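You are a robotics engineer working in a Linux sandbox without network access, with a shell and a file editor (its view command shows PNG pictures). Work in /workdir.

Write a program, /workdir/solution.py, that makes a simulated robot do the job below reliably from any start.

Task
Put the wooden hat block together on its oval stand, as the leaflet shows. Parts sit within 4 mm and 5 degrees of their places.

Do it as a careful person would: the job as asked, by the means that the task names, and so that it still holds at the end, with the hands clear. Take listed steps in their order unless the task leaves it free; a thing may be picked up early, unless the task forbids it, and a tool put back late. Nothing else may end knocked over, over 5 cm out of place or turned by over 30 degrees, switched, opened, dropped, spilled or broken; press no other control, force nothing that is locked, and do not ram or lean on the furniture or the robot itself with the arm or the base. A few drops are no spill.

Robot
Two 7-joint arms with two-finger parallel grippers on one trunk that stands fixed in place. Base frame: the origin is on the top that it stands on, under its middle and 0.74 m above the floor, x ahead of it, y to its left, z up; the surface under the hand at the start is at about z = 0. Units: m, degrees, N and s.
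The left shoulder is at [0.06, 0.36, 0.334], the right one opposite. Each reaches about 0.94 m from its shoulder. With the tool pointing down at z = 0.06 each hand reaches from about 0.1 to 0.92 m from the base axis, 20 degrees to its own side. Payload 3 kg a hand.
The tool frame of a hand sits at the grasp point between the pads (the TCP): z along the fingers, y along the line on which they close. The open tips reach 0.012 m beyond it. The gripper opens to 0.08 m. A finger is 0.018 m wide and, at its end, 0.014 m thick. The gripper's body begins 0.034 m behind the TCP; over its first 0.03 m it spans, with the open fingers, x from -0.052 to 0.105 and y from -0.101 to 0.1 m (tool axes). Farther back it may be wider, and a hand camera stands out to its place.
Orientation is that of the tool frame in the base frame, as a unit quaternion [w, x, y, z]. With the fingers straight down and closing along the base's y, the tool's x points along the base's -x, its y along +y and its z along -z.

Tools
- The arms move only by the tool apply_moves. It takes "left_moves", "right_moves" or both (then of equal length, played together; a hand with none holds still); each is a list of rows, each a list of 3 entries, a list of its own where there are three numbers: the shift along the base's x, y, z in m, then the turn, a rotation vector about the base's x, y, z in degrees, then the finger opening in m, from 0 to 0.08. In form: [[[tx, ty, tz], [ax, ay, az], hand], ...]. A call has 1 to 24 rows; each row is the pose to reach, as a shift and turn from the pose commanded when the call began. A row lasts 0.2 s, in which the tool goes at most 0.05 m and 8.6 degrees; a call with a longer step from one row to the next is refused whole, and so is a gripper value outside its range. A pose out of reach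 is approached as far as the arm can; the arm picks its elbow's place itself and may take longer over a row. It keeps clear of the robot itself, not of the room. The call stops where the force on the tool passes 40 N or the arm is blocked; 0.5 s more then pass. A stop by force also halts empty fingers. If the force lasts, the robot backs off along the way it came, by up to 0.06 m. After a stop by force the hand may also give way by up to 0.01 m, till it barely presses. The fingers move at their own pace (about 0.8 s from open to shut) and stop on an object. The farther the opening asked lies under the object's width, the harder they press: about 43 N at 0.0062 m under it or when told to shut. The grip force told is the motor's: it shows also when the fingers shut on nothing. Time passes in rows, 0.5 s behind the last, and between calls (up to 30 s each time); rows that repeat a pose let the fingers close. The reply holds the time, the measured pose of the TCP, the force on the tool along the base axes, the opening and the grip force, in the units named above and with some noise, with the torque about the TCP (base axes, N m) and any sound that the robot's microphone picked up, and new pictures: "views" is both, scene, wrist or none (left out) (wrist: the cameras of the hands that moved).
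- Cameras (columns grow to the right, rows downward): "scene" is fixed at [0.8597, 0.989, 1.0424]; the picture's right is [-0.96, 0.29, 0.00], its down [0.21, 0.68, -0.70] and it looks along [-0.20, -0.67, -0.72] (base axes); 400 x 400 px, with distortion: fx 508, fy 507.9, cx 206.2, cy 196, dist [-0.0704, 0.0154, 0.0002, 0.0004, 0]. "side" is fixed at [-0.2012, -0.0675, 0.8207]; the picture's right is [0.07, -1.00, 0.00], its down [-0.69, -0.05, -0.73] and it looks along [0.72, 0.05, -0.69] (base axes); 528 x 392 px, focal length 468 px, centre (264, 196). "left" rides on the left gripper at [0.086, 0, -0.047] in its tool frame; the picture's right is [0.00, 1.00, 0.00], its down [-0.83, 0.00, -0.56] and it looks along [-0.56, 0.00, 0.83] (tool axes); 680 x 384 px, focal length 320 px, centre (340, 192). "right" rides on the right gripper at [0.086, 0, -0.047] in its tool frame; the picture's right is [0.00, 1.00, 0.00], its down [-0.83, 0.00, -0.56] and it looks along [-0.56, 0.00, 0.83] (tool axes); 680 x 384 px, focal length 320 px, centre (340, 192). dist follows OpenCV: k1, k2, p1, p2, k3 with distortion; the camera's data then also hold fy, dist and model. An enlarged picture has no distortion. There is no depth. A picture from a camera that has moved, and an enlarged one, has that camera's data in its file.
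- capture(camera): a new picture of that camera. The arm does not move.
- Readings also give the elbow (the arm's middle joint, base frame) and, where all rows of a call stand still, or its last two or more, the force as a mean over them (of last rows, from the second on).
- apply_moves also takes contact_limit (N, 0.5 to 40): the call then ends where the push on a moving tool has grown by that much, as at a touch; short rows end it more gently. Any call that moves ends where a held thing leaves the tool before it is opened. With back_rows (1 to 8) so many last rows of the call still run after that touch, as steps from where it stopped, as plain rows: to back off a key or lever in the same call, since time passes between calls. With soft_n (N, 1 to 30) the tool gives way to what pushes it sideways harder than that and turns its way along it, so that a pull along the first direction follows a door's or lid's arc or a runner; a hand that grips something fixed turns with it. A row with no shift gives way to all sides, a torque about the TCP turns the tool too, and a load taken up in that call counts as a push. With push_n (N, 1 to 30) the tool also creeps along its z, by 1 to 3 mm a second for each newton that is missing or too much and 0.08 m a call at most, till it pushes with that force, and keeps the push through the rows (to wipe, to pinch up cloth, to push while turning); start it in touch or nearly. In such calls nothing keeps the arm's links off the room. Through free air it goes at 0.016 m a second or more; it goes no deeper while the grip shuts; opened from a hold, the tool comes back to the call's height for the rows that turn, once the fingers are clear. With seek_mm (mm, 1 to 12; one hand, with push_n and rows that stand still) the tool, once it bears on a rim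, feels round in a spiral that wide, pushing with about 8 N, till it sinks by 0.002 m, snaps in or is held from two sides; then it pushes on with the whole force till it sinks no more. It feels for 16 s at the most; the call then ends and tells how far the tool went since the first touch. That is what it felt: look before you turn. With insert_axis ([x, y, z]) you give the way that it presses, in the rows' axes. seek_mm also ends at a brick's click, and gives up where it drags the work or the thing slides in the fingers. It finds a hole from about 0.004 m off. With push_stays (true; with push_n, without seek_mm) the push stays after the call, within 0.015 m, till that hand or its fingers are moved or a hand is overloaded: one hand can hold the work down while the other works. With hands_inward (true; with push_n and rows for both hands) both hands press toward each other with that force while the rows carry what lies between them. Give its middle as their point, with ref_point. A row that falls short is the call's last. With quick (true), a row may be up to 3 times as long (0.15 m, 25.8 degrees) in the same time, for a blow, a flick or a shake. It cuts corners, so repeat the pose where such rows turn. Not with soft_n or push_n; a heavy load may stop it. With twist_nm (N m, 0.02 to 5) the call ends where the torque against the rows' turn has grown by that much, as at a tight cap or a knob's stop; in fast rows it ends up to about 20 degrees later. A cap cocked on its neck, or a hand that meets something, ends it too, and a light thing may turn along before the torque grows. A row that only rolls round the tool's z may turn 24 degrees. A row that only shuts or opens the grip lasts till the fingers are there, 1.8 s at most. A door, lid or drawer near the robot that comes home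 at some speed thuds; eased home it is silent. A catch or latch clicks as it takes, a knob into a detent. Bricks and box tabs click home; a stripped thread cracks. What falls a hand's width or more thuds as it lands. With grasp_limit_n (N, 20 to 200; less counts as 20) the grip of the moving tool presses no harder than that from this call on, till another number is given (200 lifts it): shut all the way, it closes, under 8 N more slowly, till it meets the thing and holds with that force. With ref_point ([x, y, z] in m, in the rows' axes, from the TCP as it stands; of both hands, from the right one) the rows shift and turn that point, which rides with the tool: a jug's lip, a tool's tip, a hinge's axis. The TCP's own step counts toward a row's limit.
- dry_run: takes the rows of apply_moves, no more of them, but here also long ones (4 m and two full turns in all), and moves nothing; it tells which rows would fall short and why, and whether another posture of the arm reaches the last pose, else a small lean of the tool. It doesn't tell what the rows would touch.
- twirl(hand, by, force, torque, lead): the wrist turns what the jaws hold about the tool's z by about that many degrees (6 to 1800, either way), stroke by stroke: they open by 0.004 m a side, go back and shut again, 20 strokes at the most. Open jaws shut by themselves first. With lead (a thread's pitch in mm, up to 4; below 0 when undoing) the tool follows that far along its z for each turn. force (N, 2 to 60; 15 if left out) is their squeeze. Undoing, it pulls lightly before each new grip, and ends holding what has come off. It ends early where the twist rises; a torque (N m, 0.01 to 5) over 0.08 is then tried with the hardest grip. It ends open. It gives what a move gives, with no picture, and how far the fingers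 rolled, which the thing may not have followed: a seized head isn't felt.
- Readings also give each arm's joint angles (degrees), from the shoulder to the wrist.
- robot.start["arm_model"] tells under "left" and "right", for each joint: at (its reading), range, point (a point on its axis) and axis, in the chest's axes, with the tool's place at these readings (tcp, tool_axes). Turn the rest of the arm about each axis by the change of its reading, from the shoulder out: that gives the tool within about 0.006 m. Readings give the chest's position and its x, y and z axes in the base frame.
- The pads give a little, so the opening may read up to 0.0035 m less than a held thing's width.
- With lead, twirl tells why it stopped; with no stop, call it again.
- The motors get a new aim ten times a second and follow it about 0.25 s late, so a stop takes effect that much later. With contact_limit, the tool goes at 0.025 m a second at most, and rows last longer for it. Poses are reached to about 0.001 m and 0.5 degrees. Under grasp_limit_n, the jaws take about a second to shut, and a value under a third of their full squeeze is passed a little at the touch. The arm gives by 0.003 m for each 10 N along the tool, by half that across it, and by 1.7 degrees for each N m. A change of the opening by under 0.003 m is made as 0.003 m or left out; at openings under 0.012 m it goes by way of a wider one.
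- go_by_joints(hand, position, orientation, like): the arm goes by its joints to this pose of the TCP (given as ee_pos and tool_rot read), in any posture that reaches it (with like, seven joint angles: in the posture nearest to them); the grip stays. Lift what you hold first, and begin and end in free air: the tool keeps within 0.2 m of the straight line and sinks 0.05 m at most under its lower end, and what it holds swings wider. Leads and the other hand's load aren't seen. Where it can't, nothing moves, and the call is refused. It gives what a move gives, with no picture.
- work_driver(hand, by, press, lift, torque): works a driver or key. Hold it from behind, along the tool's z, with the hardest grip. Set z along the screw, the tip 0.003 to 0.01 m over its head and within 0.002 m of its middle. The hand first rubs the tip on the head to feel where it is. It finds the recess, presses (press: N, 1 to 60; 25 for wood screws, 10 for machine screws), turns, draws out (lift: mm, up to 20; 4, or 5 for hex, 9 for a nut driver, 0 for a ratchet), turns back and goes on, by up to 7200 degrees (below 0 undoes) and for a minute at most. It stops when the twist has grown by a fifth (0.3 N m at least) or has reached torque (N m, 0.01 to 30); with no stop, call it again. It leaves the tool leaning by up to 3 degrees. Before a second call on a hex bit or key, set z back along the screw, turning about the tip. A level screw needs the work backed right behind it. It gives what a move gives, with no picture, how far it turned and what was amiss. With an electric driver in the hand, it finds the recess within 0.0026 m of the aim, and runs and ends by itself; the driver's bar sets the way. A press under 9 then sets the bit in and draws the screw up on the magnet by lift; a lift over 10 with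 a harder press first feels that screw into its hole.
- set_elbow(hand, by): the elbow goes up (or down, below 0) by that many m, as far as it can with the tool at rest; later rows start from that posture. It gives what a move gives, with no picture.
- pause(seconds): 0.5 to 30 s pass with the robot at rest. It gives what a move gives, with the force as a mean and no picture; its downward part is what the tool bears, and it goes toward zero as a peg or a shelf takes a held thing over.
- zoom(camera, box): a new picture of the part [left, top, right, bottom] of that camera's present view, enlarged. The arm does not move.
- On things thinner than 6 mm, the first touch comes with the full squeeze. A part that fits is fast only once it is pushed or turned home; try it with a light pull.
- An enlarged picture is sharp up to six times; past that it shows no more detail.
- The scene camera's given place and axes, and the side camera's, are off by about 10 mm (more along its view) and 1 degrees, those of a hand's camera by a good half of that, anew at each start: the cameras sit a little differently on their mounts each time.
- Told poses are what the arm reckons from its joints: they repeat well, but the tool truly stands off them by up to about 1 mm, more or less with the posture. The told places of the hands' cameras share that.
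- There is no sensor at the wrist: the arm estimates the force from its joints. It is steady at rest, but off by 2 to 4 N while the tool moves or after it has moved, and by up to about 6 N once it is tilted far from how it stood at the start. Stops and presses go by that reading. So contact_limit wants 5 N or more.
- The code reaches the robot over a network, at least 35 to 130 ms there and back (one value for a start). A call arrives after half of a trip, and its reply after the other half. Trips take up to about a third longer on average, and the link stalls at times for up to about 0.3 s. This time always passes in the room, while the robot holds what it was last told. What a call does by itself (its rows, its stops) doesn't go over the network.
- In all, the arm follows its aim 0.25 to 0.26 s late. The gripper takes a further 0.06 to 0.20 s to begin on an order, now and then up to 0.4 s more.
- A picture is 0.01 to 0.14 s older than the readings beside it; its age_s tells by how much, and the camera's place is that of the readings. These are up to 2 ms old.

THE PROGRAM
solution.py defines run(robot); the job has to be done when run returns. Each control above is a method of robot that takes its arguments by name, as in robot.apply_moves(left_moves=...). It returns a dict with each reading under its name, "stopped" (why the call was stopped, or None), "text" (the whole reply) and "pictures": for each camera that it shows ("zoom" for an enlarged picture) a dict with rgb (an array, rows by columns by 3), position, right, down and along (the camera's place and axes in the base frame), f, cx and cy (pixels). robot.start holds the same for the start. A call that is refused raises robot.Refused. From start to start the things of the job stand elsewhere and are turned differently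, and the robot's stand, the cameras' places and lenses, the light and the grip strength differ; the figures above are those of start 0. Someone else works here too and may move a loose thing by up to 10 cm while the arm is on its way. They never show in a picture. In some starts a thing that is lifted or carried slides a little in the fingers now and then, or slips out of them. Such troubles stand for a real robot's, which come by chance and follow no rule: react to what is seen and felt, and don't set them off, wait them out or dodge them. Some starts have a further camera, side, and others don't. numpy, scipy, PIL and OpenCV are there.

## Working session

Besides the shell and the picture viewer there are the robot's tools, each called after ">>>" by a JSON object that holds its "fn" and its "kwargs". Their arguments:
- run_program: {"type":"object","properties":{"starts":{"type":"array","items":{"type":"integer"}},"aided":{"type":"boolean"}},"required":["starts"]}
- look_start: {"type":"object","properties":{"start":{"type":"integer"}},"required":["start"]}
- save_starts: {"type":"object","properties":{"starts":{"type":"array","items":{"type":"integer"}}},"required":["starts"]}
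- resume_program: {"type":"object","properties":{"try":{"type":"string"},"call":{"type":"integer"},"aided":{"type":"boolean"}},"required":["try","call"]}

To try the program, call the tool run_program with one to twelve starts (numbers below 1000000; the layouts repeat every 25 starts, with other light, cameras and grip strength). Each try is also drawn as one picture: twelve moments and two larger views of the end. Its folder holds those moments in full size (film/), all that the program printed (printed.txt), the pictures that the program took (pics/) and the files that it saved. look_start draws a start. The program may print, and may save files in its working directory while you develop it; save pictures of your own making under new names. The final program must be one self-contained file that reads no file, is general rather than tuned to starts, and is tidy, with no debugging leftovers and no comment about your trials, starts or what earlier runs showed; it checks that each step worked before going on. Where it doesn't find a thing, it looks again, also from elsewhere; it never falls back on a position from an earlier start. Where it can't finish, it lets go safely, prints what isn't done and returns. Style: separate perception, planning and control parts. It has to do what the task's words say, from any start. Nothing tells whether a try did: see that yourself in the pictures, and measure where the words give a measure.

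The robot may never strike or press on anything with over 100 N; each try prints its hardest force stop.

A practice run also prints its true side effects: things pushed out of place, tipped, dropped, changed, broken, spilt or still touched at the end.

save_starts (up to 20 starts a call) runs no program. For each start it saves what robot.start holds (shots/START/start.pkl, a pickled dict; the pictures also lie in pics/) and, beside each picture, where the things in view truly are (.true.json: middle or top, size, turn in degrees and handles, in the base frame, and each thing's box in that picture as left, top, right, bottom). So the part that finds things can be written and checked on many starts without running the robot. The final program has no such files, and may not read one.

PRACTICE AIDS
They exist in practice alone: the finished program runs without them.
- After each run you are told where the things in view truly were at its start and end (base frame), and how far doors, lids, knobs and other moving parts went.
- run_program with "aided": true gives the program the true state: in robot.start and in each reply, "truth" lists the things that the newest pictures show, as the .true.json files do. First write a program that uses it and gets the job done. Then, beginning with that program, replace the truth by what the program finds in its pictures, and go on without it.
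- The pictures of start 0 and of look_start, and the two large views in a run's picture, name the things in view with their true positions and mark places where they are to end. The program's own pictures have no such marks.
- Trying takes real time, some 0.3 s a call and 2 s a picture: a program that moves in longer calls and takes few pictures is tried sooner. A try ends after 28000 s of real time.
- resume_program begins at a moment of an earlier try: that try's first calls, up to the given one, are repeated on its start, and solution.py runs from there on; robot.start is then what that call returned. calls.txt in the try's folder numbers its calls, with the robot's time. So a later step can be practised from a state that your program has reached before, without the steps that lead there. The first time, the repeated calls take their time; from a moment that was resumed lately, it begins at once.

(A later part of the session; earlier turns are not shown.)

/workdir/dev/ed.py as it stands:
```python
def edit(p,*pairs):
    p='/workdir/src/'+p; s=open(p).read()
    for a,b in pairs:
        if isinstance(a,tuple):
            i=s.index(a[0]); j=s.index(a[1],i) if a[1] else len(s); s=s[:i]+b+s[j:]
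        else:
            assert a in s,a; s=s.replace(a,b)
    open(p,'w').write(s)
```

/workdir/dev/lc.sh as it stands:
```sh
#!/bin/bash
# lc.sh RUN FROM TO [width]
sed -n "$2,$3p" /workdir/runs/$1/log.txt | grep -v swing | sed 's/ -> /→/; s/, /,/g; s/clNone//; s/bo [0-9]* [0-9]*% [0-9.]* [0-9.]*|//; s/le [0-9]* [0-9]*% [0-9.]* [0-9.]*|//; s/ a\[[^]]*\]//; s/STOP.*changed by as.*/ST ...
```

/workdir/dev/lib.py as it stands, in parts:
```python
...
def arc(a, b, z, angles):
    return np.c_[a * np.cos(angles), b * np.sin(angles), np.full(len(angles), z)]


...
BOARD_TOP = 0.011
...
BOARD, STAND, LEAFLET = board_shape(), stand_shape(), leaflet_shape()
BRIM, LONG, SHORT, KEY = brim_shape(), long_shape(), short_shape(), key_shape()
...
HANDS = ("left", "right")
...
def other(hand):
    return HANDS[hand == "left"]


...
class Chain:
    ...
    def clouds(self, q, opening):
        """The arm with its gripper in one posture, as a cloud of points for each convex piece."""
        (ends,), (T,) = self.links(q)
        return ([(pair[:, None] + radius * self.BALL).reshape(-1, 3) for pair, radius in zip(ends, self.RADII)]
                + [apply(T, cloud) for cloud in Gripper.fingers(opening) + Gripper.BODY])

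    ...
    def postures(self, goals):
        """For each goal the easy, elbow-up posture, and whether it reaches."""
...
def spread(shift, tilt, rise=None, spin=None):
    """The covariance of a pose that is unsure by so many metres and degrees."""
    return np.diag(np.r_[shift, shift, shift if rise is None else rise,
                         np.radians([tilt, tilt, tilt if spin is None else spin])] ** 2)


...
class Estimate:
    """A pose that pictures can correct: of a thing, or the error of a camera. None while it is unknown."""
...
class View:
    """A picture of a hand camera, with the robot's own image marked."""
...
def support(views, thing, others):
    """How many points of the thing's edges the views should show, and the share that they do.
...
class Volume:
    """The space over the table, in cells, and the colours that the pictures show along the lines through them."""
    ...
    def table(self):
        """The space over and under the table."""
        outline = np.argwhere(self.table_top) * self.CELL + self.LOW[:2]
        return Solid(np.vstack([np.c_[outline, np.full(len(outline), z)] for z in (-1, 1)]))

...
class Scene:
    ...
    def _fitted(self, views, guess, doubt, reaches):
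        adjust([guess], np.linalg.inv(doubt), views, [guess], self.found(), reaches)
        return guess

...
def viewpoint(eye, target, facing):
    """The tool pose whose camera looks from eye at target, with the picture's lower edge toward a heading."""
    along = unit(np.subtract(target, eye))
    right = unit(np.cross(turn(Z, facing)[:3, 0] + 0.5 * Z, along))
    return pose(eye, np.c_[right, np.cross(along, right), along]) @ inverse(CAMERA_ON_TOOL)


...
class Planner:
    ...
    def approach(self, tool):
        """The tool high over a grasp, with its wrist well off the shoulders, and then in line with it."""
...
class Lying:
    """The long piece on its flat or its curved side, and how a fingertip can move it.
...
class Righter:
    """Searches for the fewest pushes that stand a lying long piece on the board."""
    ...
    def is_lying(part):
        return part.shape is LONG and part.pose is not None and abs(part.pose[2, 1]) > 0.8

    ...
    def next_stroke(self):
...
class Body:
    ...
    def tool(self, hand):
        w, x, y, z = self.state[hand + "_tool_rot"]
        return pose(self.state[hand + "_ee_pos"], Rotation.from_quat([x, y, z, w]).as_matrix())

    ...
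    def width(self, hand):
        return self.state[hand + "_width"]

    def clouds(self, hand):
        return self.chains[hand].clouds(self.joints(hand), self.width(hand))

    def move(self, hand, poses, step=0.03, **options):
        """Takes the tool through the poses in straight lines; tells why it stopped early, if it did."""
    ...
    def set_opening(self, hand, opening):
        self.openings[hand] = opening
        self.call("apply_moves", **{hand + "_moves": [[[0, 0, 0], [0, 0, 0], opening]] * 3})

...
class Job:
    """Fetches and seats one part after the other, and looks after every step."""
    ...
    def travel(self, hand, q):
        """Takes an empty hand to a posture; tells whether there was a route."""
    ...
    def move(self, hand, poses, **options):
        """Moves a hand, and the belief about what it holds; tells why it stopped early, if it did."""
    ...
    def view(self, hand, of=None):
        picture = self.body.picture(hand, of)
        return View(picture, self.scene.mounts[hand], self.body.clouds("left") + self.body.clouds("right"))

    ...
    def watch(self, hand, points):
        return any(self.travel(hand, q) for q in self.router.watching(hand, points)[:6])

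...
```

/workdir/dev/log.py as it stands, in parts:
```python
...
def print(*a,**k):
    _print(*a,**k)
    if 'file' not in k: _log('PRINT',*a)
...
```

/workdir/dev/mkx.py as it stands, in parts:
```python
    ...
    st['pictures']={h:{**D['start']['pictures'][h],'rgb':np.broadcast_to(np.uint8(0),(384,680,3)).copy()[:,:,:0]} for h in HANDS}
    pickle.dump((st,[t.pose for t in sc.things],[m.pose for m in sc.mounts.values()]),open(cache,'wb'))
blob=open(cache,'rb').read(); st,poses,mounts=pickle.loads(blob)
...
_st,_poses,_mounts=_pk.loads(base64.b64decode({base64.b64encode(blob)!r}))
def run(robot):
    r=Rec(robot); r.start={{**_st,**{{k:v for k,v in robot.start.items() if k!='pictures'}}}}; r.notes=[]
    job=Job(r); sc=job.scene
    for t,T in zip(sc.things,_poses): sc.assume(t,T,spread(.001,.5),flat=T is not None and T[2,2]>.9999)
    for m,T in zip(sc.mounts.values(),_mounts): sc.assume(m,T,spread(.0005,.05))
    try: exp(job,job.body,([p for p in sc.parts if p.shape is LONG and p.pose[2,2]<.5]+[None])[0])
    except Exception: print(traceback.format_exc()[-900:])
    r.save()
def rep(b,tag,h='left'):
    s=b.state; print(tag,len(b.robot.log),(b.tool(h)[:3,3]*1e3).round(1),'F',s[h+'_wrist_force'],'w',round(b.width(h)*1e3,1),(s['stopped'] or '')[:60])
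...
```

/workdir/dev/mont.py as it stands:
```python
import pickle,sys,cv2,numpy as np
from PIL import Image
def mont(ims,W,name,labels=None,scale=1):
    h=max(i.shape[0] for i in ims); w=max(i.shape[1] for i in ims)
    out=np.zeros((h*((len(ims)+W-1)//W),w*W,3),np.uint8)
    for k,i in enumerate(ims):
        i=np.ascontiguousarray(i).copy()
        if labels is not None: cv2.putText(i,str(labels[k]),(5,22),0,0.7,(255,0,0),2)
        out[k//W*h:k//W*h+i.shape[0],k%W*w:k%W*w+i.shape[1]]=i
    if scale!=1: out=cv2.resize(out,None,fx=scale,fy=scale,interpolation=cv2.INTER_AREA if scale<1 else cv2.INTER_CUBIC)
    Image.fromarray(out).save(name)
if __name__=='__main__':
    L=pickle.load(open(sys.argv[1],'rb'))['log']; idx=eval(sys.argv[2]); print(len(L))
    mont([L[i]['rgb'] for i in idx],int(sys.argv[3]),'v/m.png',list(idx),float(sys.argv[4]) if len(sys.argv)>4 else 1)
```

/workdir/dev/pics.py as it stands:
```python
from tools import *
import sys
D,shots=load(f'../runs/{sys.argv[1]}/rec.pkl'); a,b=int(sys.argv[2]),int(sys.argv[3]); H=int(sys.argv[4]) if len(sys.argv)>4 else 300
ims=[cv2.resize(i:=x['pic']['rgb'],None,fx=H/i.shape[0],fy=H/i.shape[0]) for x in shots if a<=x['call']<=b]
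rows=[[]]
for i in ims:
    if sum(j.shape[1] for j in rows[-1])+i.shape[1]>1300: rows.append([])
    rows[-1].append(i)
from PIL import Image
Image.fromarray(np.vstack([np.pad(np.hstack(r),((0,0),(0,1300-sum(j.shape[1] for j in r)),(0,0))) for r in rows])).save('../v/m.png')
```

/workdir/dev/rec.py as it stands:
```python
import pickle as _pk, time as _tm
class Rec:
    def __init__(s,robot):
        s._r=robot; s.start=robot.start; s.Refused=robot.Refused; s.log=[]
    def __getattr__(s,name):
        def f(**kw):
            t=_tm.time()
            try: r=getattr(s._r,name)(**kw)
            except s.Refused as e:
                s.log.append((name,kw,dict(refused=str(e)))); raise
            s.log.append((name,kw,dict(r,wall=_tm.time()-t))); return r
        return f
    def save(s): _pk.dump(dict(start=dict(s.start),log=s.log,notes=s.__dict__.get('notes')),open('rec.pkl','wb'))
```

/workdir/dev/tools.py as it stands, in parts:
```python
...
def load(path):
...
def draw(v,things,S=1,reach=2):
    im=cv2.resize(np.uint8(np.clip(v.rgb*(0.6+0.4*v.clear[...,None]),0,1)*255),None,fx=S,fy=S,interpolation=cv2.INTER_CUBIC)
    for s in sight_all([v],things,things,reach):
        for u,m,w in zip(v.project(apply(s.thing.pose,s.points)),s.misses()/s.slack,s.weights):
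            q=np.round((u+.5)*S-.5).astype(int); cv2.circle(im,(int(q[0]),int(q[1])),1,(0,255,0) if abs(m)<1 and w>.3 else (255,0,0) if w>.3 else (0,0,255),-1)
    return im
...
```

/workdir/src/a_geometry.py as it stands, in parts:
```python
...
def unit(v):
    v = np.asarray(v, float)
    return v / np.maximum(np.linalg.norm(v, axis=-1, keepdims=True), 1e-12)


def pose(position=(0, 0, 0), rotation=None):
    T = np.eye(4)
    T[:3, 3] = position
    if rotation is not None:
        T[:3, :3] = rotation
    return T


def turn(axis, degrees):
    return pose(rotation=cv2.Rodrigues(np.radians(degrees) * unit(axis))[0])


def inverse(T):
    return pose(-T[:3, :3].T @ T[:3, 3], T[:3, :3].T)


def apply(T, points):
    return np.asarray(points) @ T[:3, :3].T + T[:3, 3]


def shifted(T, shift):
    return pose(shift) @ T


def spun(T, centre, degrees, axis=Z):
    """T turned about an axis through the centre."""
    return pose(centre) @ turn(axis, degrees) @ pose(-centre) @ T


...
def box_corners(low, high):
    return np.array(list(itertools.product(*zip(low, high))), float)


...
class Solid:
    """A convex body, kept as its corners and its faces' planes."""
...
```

```bash
cd /workdir; cat dev/tools.py dev/t9.py; cat dev/x2.py | head -60
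```

```text
import lib
from lib import *
import pickle,glob,json,time
from mont import mont
np.set_printoptions(precision=3,suppress=True,linewidth=160)
def load(path):
    D=pickle.load(open(path,'rb'))
    class R: start=D['start']
    body=Body(R); shots=[]; truth={}
    for i,(n,kw,r) in enumerate(D['log']):
        body.state={**body.state,**r}
        if n in('capture','zoom'):
            shots.append(dict(cam=kw['camera'],pic=r['pictures'][kw['camera'] if n=='capture' else 'zoom'],clouds=body.clouds('left')+body.clouds('right'),call=i+1,state=body.state))
    return D,shots
def truths(D):
    seen={}
    for r in [D['start']]+[r for _,_,r in D['log']]:
        t=r.get('truth') or []
        if isinstance(t,dict): t=t.get('things',[])
        for x in t: seen[(x['name'],tuple(x['centre']))]=x
    return list(seen.values())
def from_truth(t):
    sh={'oval':STAND,'brim':BRIM,'long':LONG,'shor':SHORT,'key ':KEY,'hat ':BOARD,'leaf':getattr(lib,'LEAFLET',None)}.get(t['name'][:4])
    if not sh or (t['name'][:4]=='leaf' and t['centre'][1]<-.45): return None
    T=pose(t['centre'])@turn(Z,t['yaw'])
    if t['tilt']>60: T=T@turn(X,-90)
    return Estimate(sh,T@pose(-sh.middle))
def draw(v,things,S=1,reach=2):
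    im=cv2.resize(np.uint8(np.clip(v.rgb*(0.6+0.4*v.clear[...,None]),0,1)*255),None,fx=S,fy=S,interpolation=cv2.INTER_CUBIC)
    for s in sight_all([v],things,things,reach):
        for u,m,w in zip(v.project(apply(s.thing.pose,s.points)),s.misses()/s.slack,s.weights):
            q=np.round((u+.5)*S-.5).astype(int); cv2.circle(im,(int(q[0]),int(q[1])),1,(0,255,0) if abs(m)<1 and w>.3 else (255,0,0) if w>.3 else (0,0,255),-1)
    return im
def looks(path):
    """(call, views, things) for each track of a logged run"""
    D,shots=load(path if path.endswith('.pkl') else f'../runs/{path}/rec.pkl'); out=[]
    for call,n,poses,mounts,errs in D['notes']:
        sh=[x for x in shots if x['call']<=call][-n:]; M={h:Estimate(pose=m) for h,m in zip(HANDS,mounts)}
        def mk(sh=sh,M=M,errs=errs):
            vs=[View(x['pic'],M[x['cam']],x['clouds']) for x in sh]
            for v,e in zip(vs,errs): v.error.pose=e
            return vs
        out.append((call,mk,[Estimate(s,T) for s,T in zip((BOARD,LEAFLET,STAND)+LEAFLET_ORDER,poses) if T is not None]))
    return out
def job_at(run,call):
    """A Job in the state of a logged run after that call (scene of the last track before it)"""
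    D=pickle.load(open(f'../runs/{run}/rec.pkl','rb'))
    class R: start=D['start']
    job=Job(R)
    for _,_,r in D['log'][:call]: job.body.state={**job.body.state,**r}
    c,n,poses,mounts,errs=[x for x in D['notes'] if x[0]<=call][-1]
    for t,T in zip(job.scene.things,poses): t.pose=T
    for m,T in zip(job.scene.mounts.values(),mounts): m.pose=T
    for h in HANDS:
        if 0.015<job.body.width(h) and job.body.state[h+'_finger_force']>15:
            T=job.body.tool(h); p=min([p for p in job.scene.parts if p.pose is not None],key=lambda p:p.shape.distance(apply(inverse(p.pose),T[:3,3][None]))[0])
            G=inverse(p.pose)@T; job.hold=Hold(h,p,G,min(GRASPS[p.shape],key=lambda g:np.linalg.norm(twist_between(g.pose,G)*[10,10,10,1,1,1])))
    return job
from sc1 import *
import sys
def with_table(job,run):
    D,shots=load(f'../runs/{run}/rec.pkl')
    job.scene.table=Volume([View(x['pic'],job.scene.mounts[x['cam']],x['clouds']) for x in shots[:8]]).table()
    return job
def case(name):
    if name=='1':
        job=with_table(scene('011_start1'),'011_start1'); A=job.assembly
        part=[p for p in job.scene.parts if Righter.is_lying(p)][0]
        for p,seat in zip(job.scene.parts[:2],A.seats[BRIM]): p.pose=job.scene.stand.pose@seat.pose
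        [p for p in job.scene.parts if p.shape is LONG and p is not part][0].pose=job.scene.stand.pose@A.seats[LONG][0].pose
        return job
    run,call=name.split(':'); job=with_table(job_at(run,int(call)),run)
    import os
    if os.path.exists(f'../runs/{run}/x{call}.pkl'):
        for t,T in zip(job.scene.things,pickle.load(open(f'../runs/{run}/x{call}.pkl','rb'))[1]): t.pose=T
    return job
def simulate(job,part,verbose=True,noise=0,rng=np.random.default_rng(0)):
    o=''
    for i in range(16):
        t=time.time(); R=Righter(job.planner,part); s=R.next_stroke()
        if verbose and not i: print('berths',[(T[:2,3].round(2).tolist()) for T in R._berths()])
        if s is None: return o+f' NONE {time.time()-t:.0f}s'
        if verbose: print(R.start[:3,3],round(heading(R.start[:3,0])),s.hand,'tip' if s.tips_up else len(s.tools),s.tools[0,:3,3],s.tools[0,:3,2].round(1),'->',s.tools[-1,:3,3],f'{time.time()-t:.0f}s',flush=True)
        o+=f'{s.hand[0]}{time.time()-t:.0f} '
        if s.tips_up: part.pose=s.result; return o+'UP '+str(bool(job.planner.best_transfer([part],job.planner.seats)))
        m=apply(s.result,Lying.FOOT*Z); floor=BOARD_TOP*(R._on_board(m)>0)
        part.pose=shifted(s.result,(floor+.025-m[2])*Z)
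        if noise and len(s.tools)==5: part.pose=spun(shifted(part.pose,rng.normal(size=3)*[.003,.003,0]),m,rng.normal()*4)
    return o+'LOOP'
if __name__=='__main__':
    for name in sys.argv[1:]:
        job=case(name); part=[p for p in job.scene.parts if Righter.is_lying(p)][0]
        print(name,simulate(job,part))
def exp(job,b,part):
    h='left'; b.openings[h]=0.0; T0=b.tool(h)
    g=min([g for g in GRASPS[LONG] if isinstance(g,Scoop)],key=lambda g:gap_between(part.pose@g.pose,T0)[1])
    job.hold=Hold(h,part,inverse(part.pose)@T0,g); rep(b,'start')
    goal,path=job.planner.delivery(job.hold,[Goal(LONG,pose((.461,.35,.011))@turn(Z,y),False) for y in (60,90,30,120)])
    print(heading(goal.pose[:3,0]))
    pts=box_corners((.2,.22,0),(.55,.5,.2)); w=job.watch('right',pts); print(w)
    for T in in_steps([T0]+path,.02,12):
        b.move(h,[T],step=.025); rep(b,'go %.2f'%T[2,0])
        if b.width(h)<.02: break
        job.look([job.view(h)]); print('    ',(job.hold.grasp[:3,3]*1e3).round(1),job.hold.grasp[:3,2])
        if w: job.view('right',pts)
```

```bash
cd /workdir; bash dev/lc.sh 022_start1 454 462 150; echo; bash dev/lc.sh 022_start1 547 556 150; echo;  bash dev/lc.sh 022_start8 298 308 150; echo; bash dev/lc.sh 022_start8 380 390 150
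```

```text
STROKE [0.417,0.445,-0.001] -88 CD left TIP [0.424,0.533,0.044] z[-0.2,0.2,-1.0] => [0.419,0.381,0.058] -101
  track 1v lo 169 90% 0.4 0.5|
#523 l 3r d[0.0,0.0,0.0] o0 →[437.1,519.9,209.6] F[0.6,-1.0,1.5] w0.0  
#524 l 6r d[-13.3,12.8,-166.0] o0 cl12.0→[424.2,532.9,44.1] F[0.6,-1.2,0.6] w0.0  
#525 l 6r d[-0.2,-20.2,-0.5] o0 cl9.0→[424.2,518.7,44.0] F[0.4,2.3,-0.7] w0.0 STOP
#526 l 20r d[0.4,-62.0,70.2] o0 →[425.3,456.6,115.9] F[3.1,5.1,2.3] w0.0  
#527 l 12r d[0.7,-69.4,11.2] o0 →[428.0,387.5,128.5] F[3.9,3.8,8.2] w0.0  
#528 l 6r d[13.1,-13.2,81.5] o0 →[437.8,373.3,206.2] F[1.6,-0.3,0.4] w0.0  

STROKE [0.413,0.447,-0.0] -84 CD left 4 [0.408,0.536,0.042] z[0.0,-0.0,-1.0] => [0.417,0.443,0.025] -89
  track 1v st 35 87% 0.0 0.0|br 27 88% 0.1 0.0|lo 169 89% 0.6 0.6|ke 66 97% 0.1 0.0|
#632 l 3r d[0.0,0.0,0.0] o0 →[407.7,535.7,210.6] F[-0.8,-0.2,-1.0] w0.0  
#633 l 6r d[-0.2,-0.1,-168.9] o0 cl12.0→[407.2,535.0,41.2] F[0.0,-0.6,0.3] w0.0  
#634 l 6r d[13.0,-15.6,0.5] o0 cl9.0→[420.7,519.6,42.2] F[-2.7,-2.0,-0.6] w0.0  
#635 l 1r d[-0.2,12.0,-0.0] o0 →[419.6,531.7,41.8] F[0.3,-3.3,-0.9] w0.0  
#636 l 12r d[-0.0,0.3,168.2] o0 →[419.9,531.8,210.0] F[0.1,-2.7,-3.4] w0.0  
#637 l 3r d[0.0,0.0,0.0] o80 →[420.0,531.8,209.9] F[0.1,-2.8,-3.5] w80.1  

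STROKE [0.312,0.286,-0.001] -3 CD right TIP [0.236,0.276,0.045] z[-0.2,-0.2,-1.0] => [0.377,0.282,0.058] 110
  track 1v lo 214 88% 1.2 0.2|
#340 r 3r d[0.0,0.0,0.0] o0 →[332.6,279.3,209.9] F[-0.1,-1.0,0.6] w0.0  
#341 r 8r d[-96.7,-2.9,-164.8] o0 cl12.0→[236.3,276.1,45.1] F[1.0,1.5,-0.5] w0.0  
#342 r 5r d[19.6,-0.2,-0.0] o0 cl9.0→[246.6,276.0,45.4] F[-0.9,0.7,-1.0] w0.0 STOP
#343 r 20r d[69.9,-1.7,75.2] o0 →[317.0,274.2,121.6] F[-3.6,0.1,2.4] w0.0  
#344 r 10r d[58.5,-1.5,6.7] o0 →[375.5,271.9,130.6] F[-3.0,-5.8,8.7] w0.0  
#345 r 6r d[13.6,13.0,79.4] o0 →[389.0,285.7,206.6] F[0.6,-0.2,-1.2] w0.0  
#346 r 3r d[0.0,0.0,0.0] o80 →[388.8,285.7,206.6] F[0.4,-0.1,-1.5] w79.7  

STROKE [0.312,0.276,-0.001] -3 CD right TIP [0.236,0.267,0.045] z[-0.2,-0.2,-1.0] => [0.377,0.272,0.058] 108
  track 1v lo 211 89% 1.1 0.1|
#440 r 3r d[0.0,0.0,0.0] o0 →[331.0,266.4,210.2] F[1.3,0.4,0.8] w0.0  
#441 r 8r d[-95.4,0.3,-165.2] o0 cl12.0→[235.3,266.6,45.0] F[1.0,0.8,1.8] w0.0  
#442 r 6r d[20.3,-0.4,0.0] o0 cl9.0→[246.7,266.6,45.6] F[-0.9,1.2,1.1] w0.0 STOP
#443 r 20r d[69.9,-2.0,75.0] o0 →[315.9,264.6,121.0] F[-2.7,2.6,1.8] w0.0  
#444 r 10r d[58.5,-1.6,6.7] o0 →[375.4,261.5,130.3] F[-5.3,-5.4,8.8] w0.0  
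#445 r 6r d[13.4,13.1,79.7] o0 →[388.8,275.6,206.2] F[0.5,0.4,-0.6] w0.0  
#446 r 3r d[0.0,0.0,0.0] o80 →[388.7,275.6,206.2] F[0.4,0.5,-0.8] w79.9  
```

```bash
cd /workdir/dev; export OMP_NUM_THREADS=1 OPENBLAS_NUM_THREADS=1
python - <<'E'
from ed import *
s=open('mkx.py').read()
s=s.replace("pickle.dump((st,[t.pose for t in sc.things],[m.pose for m in sc.mounts.values()]),open(cache,'wb'))",
"st['table']=Volume([View(x['pic'],sc.mounts[x['cam']],x['clouds']) for x in shots[:8]]).table().corners\n    pickle.dump((st,[t.pose for t in sc.things],[m.pose for m in sc.mounts.values()]),open(cache,'wb'))")
s=s.replace("job=Job(r); sc=job.scene\n","job=Job(r); sc=job.scene; sc.table=Solid(_st['table'])\n")
open('mkx.py','w').write(s)
E
rm -f ../runs/*/x*.pkl.bak; cat > x3.py <<'E'
def exp(job,b,part):
    s=Righter(job.planner,part).next_stroke(); h=s.hand; print(h,s.tips_up,s.tools[0,:3,3])
    run_up,*arc=s.tools
    pts=apply(part.pose,box_corners((-.09,-.06,-.06),(.09,.06,.13)))
    pts=np.vstack([pts,pts+.09*Z])
    job.travel(h,s.posture); b.set_opening(h,0.0)
    b.move(h,[job.planner.approach(run_up)[1],run_up],contact_limit=12); rep(b,'down',h)
    w=job.watch(other(h),pts); print('watch',w)
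    look=lambda: job.view(other(h),pts)
    look()
    ahead=unit((arc[0]-run_up)[:3,3])
    b.move(h,[shifted(arc[0],.006*ahead)],step=.004,contact_limit=9); rep(b,'felt',h)
    offset=ahead@(b.tool(h)-arc[0])[:3,3]+Lying.SQUEEZE; print(offset)
    look()
    for T in shifted(np.array(arc),offset*ahead):
        b.move(h,[T,T,T],step=.006); rep(b,'arc',h); look()
    b.move(h,job.planner.approach(b.tool(h))[::-1],step=.015); look()
E
python mkx.py 022_start8 339 x3.py
```

```text
(array([0.361, 0.283, 0.023]), array([-0.023,  0.064, -0.998]), array([-0.998,  0.06 ,  0.026]))
(array([0.461, 0.073, 0.028]), array([-1.   ,  0.026,  0.002]), array([ 0.002, -0.   ,  1.   ]))
```

>>> {"fn": "resume_program", "kwargs": {"try": "022_start8", "call": 339}}

```text
start 8: the program ran to its end; ended at 787 s after 28 calls; force stops 0; side effects: none; picture: runs/023_start8/film.png
truly, at the start (base frame, m): oval block stand middle [0.512, 0.073, 0.03], turned 89.0 degrees; brim half middle [0.507, -0.135, 0.026], turned -91.0 degrees; brim half middle [0.502, -0.33, 0.026], turned 64.0 degrees; long crown piece middle [0.277, 0.379, 0.025], turned 84.0 degrees; long crown piece middle [0.465, 0.392, 0.063], turned 69.0 degrees; short crown piece middle [0.602, 0.261, 0.063], turned 93.0 degrees; short crown piece middle [0.634, 0.349, 0.063], turned 62.0 degrees; key piece middle [0.591, 0.46, 0.073], turned -103.0 degrees; hat board middle [0.512, 0.073, 0.006], turned 89.0 degrees
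truly, at the end (base frame, m): oval block stand middle [0.513, 0.073, 0.03], turned 88.0 degrees; brim half middle [0.51, 0.006, 0.042], turned -92.0 degrees; brim half middle [0.514, 0.14, 0.042], turned 88.0 degrees; long crown piece middle [0.375, 0.283, 0.063], turned 79.0 degrees; long crown piece middle [0.462, 0.074, 0.079], turned 89.0 degrees; short crown piece middle [0.603, 0.261, 0.063], turned 92.0 degrees; short crown piece middle [0.634, 0.349, 0.063], turned 62.0 degrees; key piece middle [0.591, 0.46, 0.073], turned -103.0 degrees; hat board middle [0.513, 0.073, 0.006], turned 88.0 degrees; leaflet middle [0.172, -0.011, 0.133], turned 91.0 degrees
right True [0.236 0.277 0.045]
down 2 [236.1 277.9  45. ] F [0.6, 1.3, 1.6] w 0.0 
watch True
felt 5 [247.4 277.1  45.6] F [-1.7, 0.3, -0.2] w 0.0 stopped in row 5 (right hand): the force on the tool changed
-0.0005527601228989612
arc 7 [247.6 276.8  45.4] F [-5.6, 0.6, 2.7] w 0.0 
arc 9 [255.6 276.5  62.8] F [-8.1, -0.8, 1.4] w 0.0 
arc 11 [268.8 277.   79.2] F [-8.0, -0.2, 2.8] w 0.0 
arc 13 [281.3 275.   91.6] F [-4.3, 0.1, 0.8] w 0.0 
arc 15 [292.3 275.9 105.2] F [-1.2, 0.9, -2.0] w 0.0 
arc 17 [306.7 275.2 116. ] F [-2.0, 2.4, -0.5] w 0.0 
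arc 19 [322.8 274.4 123.6] F [-3.0, 1.2, 2.6] w 0.0 
arc 21 [341.  274.  128.4] F [-1.4, 1.1, 4.6] w 0.0 
arc 23 [358.2 273.7 129.7] F [-0.2, -0.9, 5.1] w 0.0 
arc 25 [375.  274.6 129.3] F [-2.8, 0.4, 6.2] w 0.0
```

```bash
cd /workdir/dev; python pics.py 023_start8 0 100 230
```

```text
(no output)
```

View /workdir/v/m.png

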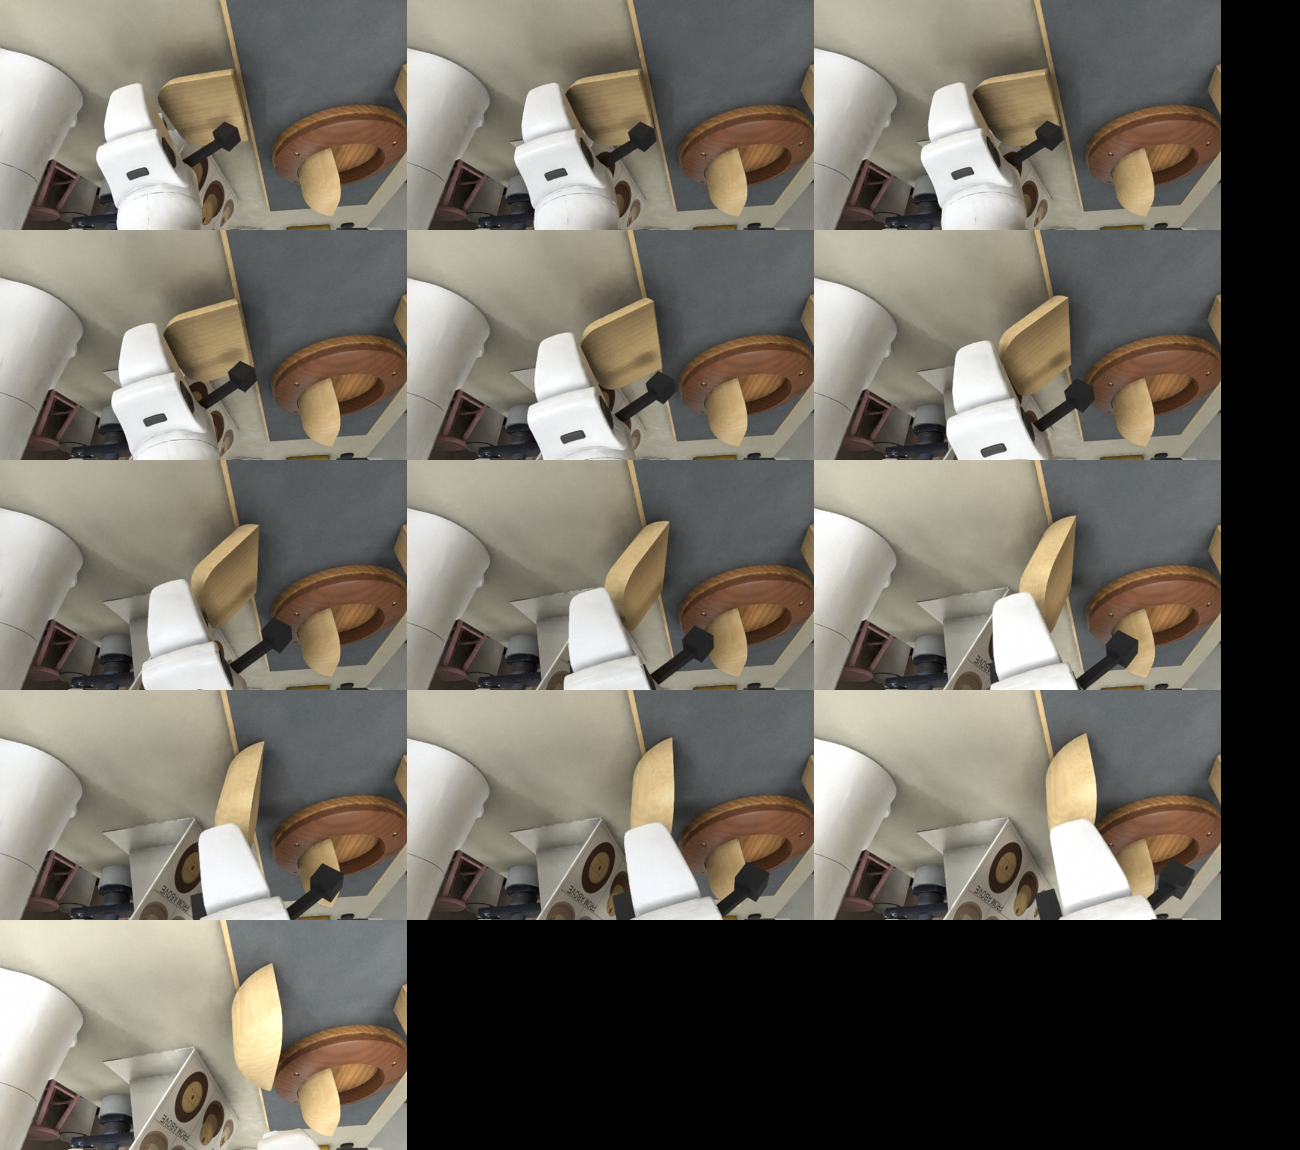

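```bash
cd /workdir/dev; export OMP_NUM_THREADS=1 OPENBLAS_NUM_THREADS=1; cat > x3.py <<'E'
def exp(job,b,part):
    s=Righter(job.planner,part).next_stroke(); h=s.hand
    run_up,*arc=s.tools
    pts=apply(part.pose,box_corners((-.09,-.06,-.06),(.09,.06,.13)))
    pts=np.vstack([pts,pts+.09*Z])
    job.travel(h,s.posture); b.set_opening(h,0.0)
    b.move(h,[job.planner.approach(run_up)[1],run_up],contact_limit=12)
    q=b.chains['left'].postures(viewpoint((.36,.62,.2),(.35,.28,.05),-90))[0][0]
    print(job.travel('left',q))
    look=lambda: job.view(other(h),pts)
    ahead=unit((arc[0]-run_up)[:3,3])
    b.move(h,[shifted(arc[0],.006*ahead)],step=.004,contact_limit=9); rep(b,'felt',h)
    offset=ahead@(b.tool(h)-arc[0])[:3,3]+Lying.SQUEEZE
    look()
    arc=shifted(np.array(arc),offset*ahead)
    for part_ in (arc[:4],arc[4:7],arc[7:]):
        b.move(h,part_,step=.006); rep(b,'arc',h); look()
    b.move(h,job.planner.approach(b.tool(h))[::-1],step=.015); look()
E
python mkx.py 022_start8 339 x3.py >/dev/null
```

```text
(no output)
```

>>> {"fn": "resume_program", "kwargs": {"try": "022_start8", "call": 339}}

```text
start 8: the program ran to its end; ended at 777 s after 13 calls; force stops 0; side effects: none; picture: runs/024_start8/film.png
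truly, at the start (base frame, m): oval block stand middle [0.512, 0.073, 0.03], turned 89.0 degrees; brim half middle [0.507, -0.135, 0.026], turned -91.0 degrees; brim half middle [0.502, -0.33, 0.026], turned 64.0 degrees; long crown piece middle [0.277, 0.379, 0.025], turned 84.0 degrees; long crown piece middle [0.465, 0.392, 0.063], turned 69.0 degrees; short crown piece middle [0.602, 0.261, 0.063], turned 93.0 degrees; short crown piece middle [0.634, 0.349, 0.063], turned 62.0 degrees; key piece middle [0.591, 0.46, 0.073], turned -103.0 degrees; hat board middle [0.512, 0.073, 0.006], turned 89.0 degrees
truly, at the end (base frame, m): oval block stand middle [0.512, 0.073, 0.03], turned 88.0 degrees; brim half middle [0.51, 0.006, 0.042], turned -92.0 degrees; brim half middle [0.514, 0.14, 0.042], turned 88.0 degrees; long crown piece middle [0.311, 0.283, 0.025], turned 89.0 degrees; long crown piece middle [0.462, 0.074, 0.079], turned 89.0 degrees; short crown piece middle [0.603, 0.261, 0.063], turned 92.0 degrees; short crown piece middle [0.634, 0.349, 0.063], turned 62.0 degrees; key piece middle [0.591, 0.46, 0.073], turned -103.0 degrees; hat board middle [0.513, 0.073, 0.006], turned 88.0 degrees; leaflet middle [0.172, -0.011, 0.133], turned 91.0 degrees
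True
felt 4 [247.3 277.2  45.7] F [-1.8, -0.5, 0.9] w 0.0 stopped in row 5 (right hand): the force on the tool changed
arc 6 [278.1 276.1  92.2] F [-3.1, 0.9, -0.9] w 0.0 
arc 8 [324.2 274.2 124.1] F [-2.5, 0.6, 1.9] w 0.0 
arc 10 [375.9 272.8 129.8] F [-3.2, -4.8, 8.0] w 0.0
```

```bash
cd /workdir/dev; python pics.py 024_start8 0 100 240
```

```text
(no output)
```

View /workdir/v/m.png

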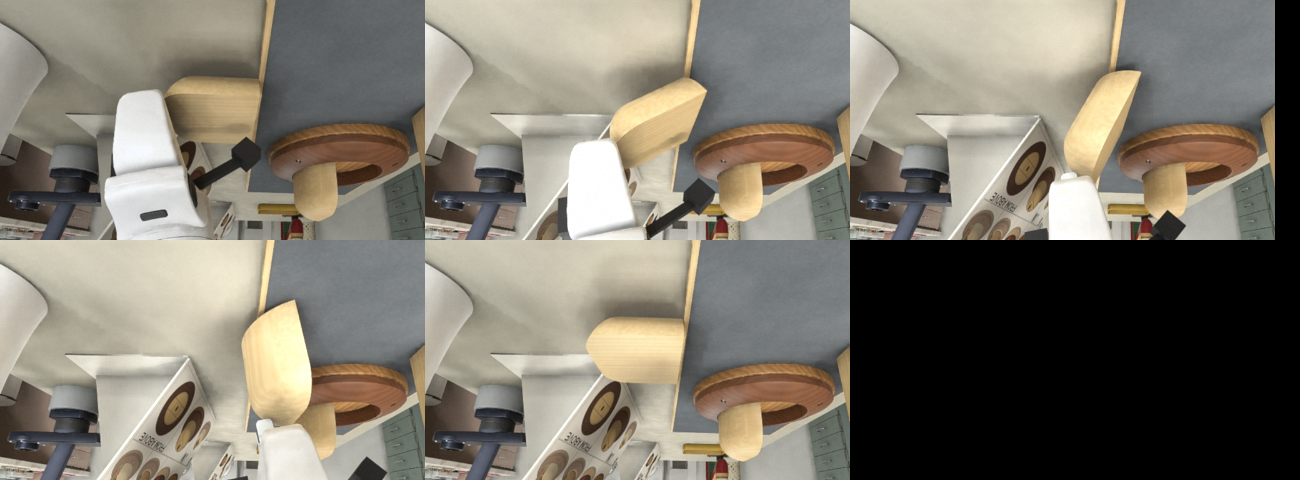

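```bash
cd /workdir/dev; export OMP_NUM_THREADS=1 OPENBLAS_NUM_THREADS=1; cat > ft.py <<'E'
"""ft.py RUN BASE CALL : pose of the tipped piece against the nearest edge in every picture of RUN"""
from tools import *
import sys
st,poses,mounts=pickle.load(open(f'../runs/{sys.argv[2]}/x{sys.argv[3]}.pkl','rb'))
D=pickle.load(open(f'../runs/{sys.argv[1]}/rec.pkl','rb')); D['start']={**st,**D['start']}
class R: start=D['start']
job=Job(R); sc=job.scene; body=job.body
for t,T in zip(sc.things,poses): t.pose=T
for m,T in zip(sc.mounts.values(),mounts): m.pose=T
part=[p for p in sc.parts if Righter.is_lying(p)][0]; T0=part.pose; part.pose=None
halves=np.tile(BOARD.high[:2],2)
edges=[sc.board.pose@turn(Z,90*i)@pose(-halves[i]*X) for i in range(4)]
edge=min(edges,key=lambda E:abs(apply(inverse(E),T0[:3,3])[0])); edge=edge@pose((0,apply(inverse(edge),T0[:3,3])[1],BOARD_TOP))
up=1 if T0[2,1]>0 else -1
flush=edge@pose((0,0,.025-.011),np.c_[-up*Y,up*Z,-X]); ims=[]
for n,kw,r in D['log']:
    body.state={**body.state,**r}
    if n in('capture','zoom'):
        v=View(r['pictures'][kw['camera'] if n=='capture' else 'zoom'],sc.mounts[kw['camera']],body.clouds('left')+body.clouds('right'))
        G=[sc._fitted([v],Estimate(LONG,spun(spun(flush,edge[:3,3],a,edge[:3,1]),edge[:3,3],y)),spread(.006,8),sc.COARSE) for a in range(0,100,15) for y in (0,-20,20)]
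        g=max(G,key=lambda g:(lambda c,s:s*c/(c+20))(*support([v],g,[])))
        L=inverse(edge)@g.pose; M=inverse(L)
        print('share %.2f'%support([v],g,[])[1],'theta %.0f'%np.degrees(np.arctan2(L[2,2],-L[0,2])),'long axis',L[:3,0].round(2),'edge in piece',(M[:3,3]*1e3).round(), 'low %.0f'%(apply(g.pose,LONG.corners)[:,2].min()*1e3),
          'tip',[(apply(inverse(g.pose)@body.tool(h),.012*Z)*1e3).round() for h in HANDS if body.width(h)<.01])
        ims.append(cv2.resize(draw(v,[g]),(425,240)))
ims+=[0*ims[0]]*(-len(ims)%3)
from PIL import Image
Image.fromarray(np.vstack([np.hstack(ims[i:i+3]) for i in range(0,len(ims),3)])).save('../v/m.png')
E
python ft.py 024_start8 022_start8 339; python ft.py 023_start8 022_start8 339
```

```text
share 0.59 theta 4 long axis [ 0.03  0.93 -0.35] edge in piece [22. 23. -4.] low 9 tip [array([ -1.,  15., 115.])]
share 0.95 theta 30 long axis [0.04 1.   0.07] edge in piece [ 3. 12. -2.] low -1 tip [array([ -8.,  -6., 109.])]
share 0.99 theta 64 long axis [0.01 1.   0.02] edge in piece [ 3.  7. -1.] low 3 tip [array([ -8.,  -0., 110.])]
share 0.98 theta 99 long axis [ 0.04  1.   -0.  ] edge in piece [ 4.  6. -6.] low 10 tip [array([ -9.,  12., 103.])]
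share 0.77 theta -0 long axis [-0.01  1.    0.07] edge in piece [-1. 16.  0.] low 1 tip [array([  13., -169.,  -22.])]
share 0.54 theta -0 long axis [-0.07  1.   -0.06] edge in piece [ 5. 16.  2.] low 1 tip [array([  2.,  -8., 133.])]
share 0.52 theta 1 long axis [ 0.02  0.99 -0.16] edge in piece [14. 21.  6.] low 7 tip [array([ -4.,   2., 125.])]
share 0.68 theta 1 long axis [ 0.01  0.99 -0.16] edge in piece [14. 21.  6.] low 6 tip [array([ -3.,   1., 124.])]
share 0.45 theta 18 long axis [-0.01  1.   -0.03] edge in piece [ 2. 15. -4.] low 2 tip [array([-12.,  11., 114.])]
share 0.74 theta 26 long axis [ 0.02  0.98 -0.19] edge in piece [16. 20. -7.] low 10 tip [array([ -8.,  15., 103.])]
share 0.98 theta 36 long axis [0.07 0.99 0.1 ] edge in piece [ 1. 12. -3.] low 0 tip [array([-11.,   3., 107.])]
share 0.97 theta 45 long axis [0.11 0.99 0.11] edge in piece [ 1. 10. -3.] low 1 tip [array([-10.,  -0., 108.])]
share 0.98 theta 54 long axis [0.14 0.98 0.1 ] edge in piece [ 1.  7. -3.] low 1 tip [array([ -9.,  -2., 108.])]
share 0.98 theta 65 long axis [0.13 0.99 0.07] edge in piece [ 0.  5. -4.] low 5 tip [array([-11.,  -1., 107.])]
share 0.98 theta 75 long axis [0.14 0.99 0.04] edge in piece [ 2.  4. -3.] low 7 tip [array([-10.,  -1., 107.])]
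share 1.00 theta 85 long axis [0.16 0.99 0.01] edge in piece [ 3.  3. -3.] low 11 tip [array([-10.,  -0., 106.])]
share 1.00 theta 90 long axis [ 0.16  0.99 -0.01] edge in piece [ 1. 11. -2.] low 11 tip [array([-10.,   0., 106.])]
share 0.98 theta 90 long axis [0.16 0.99 0.01] edge in piece [-0. 11. -2.] low 11 tip [array([  6., -10., 182.])]
```

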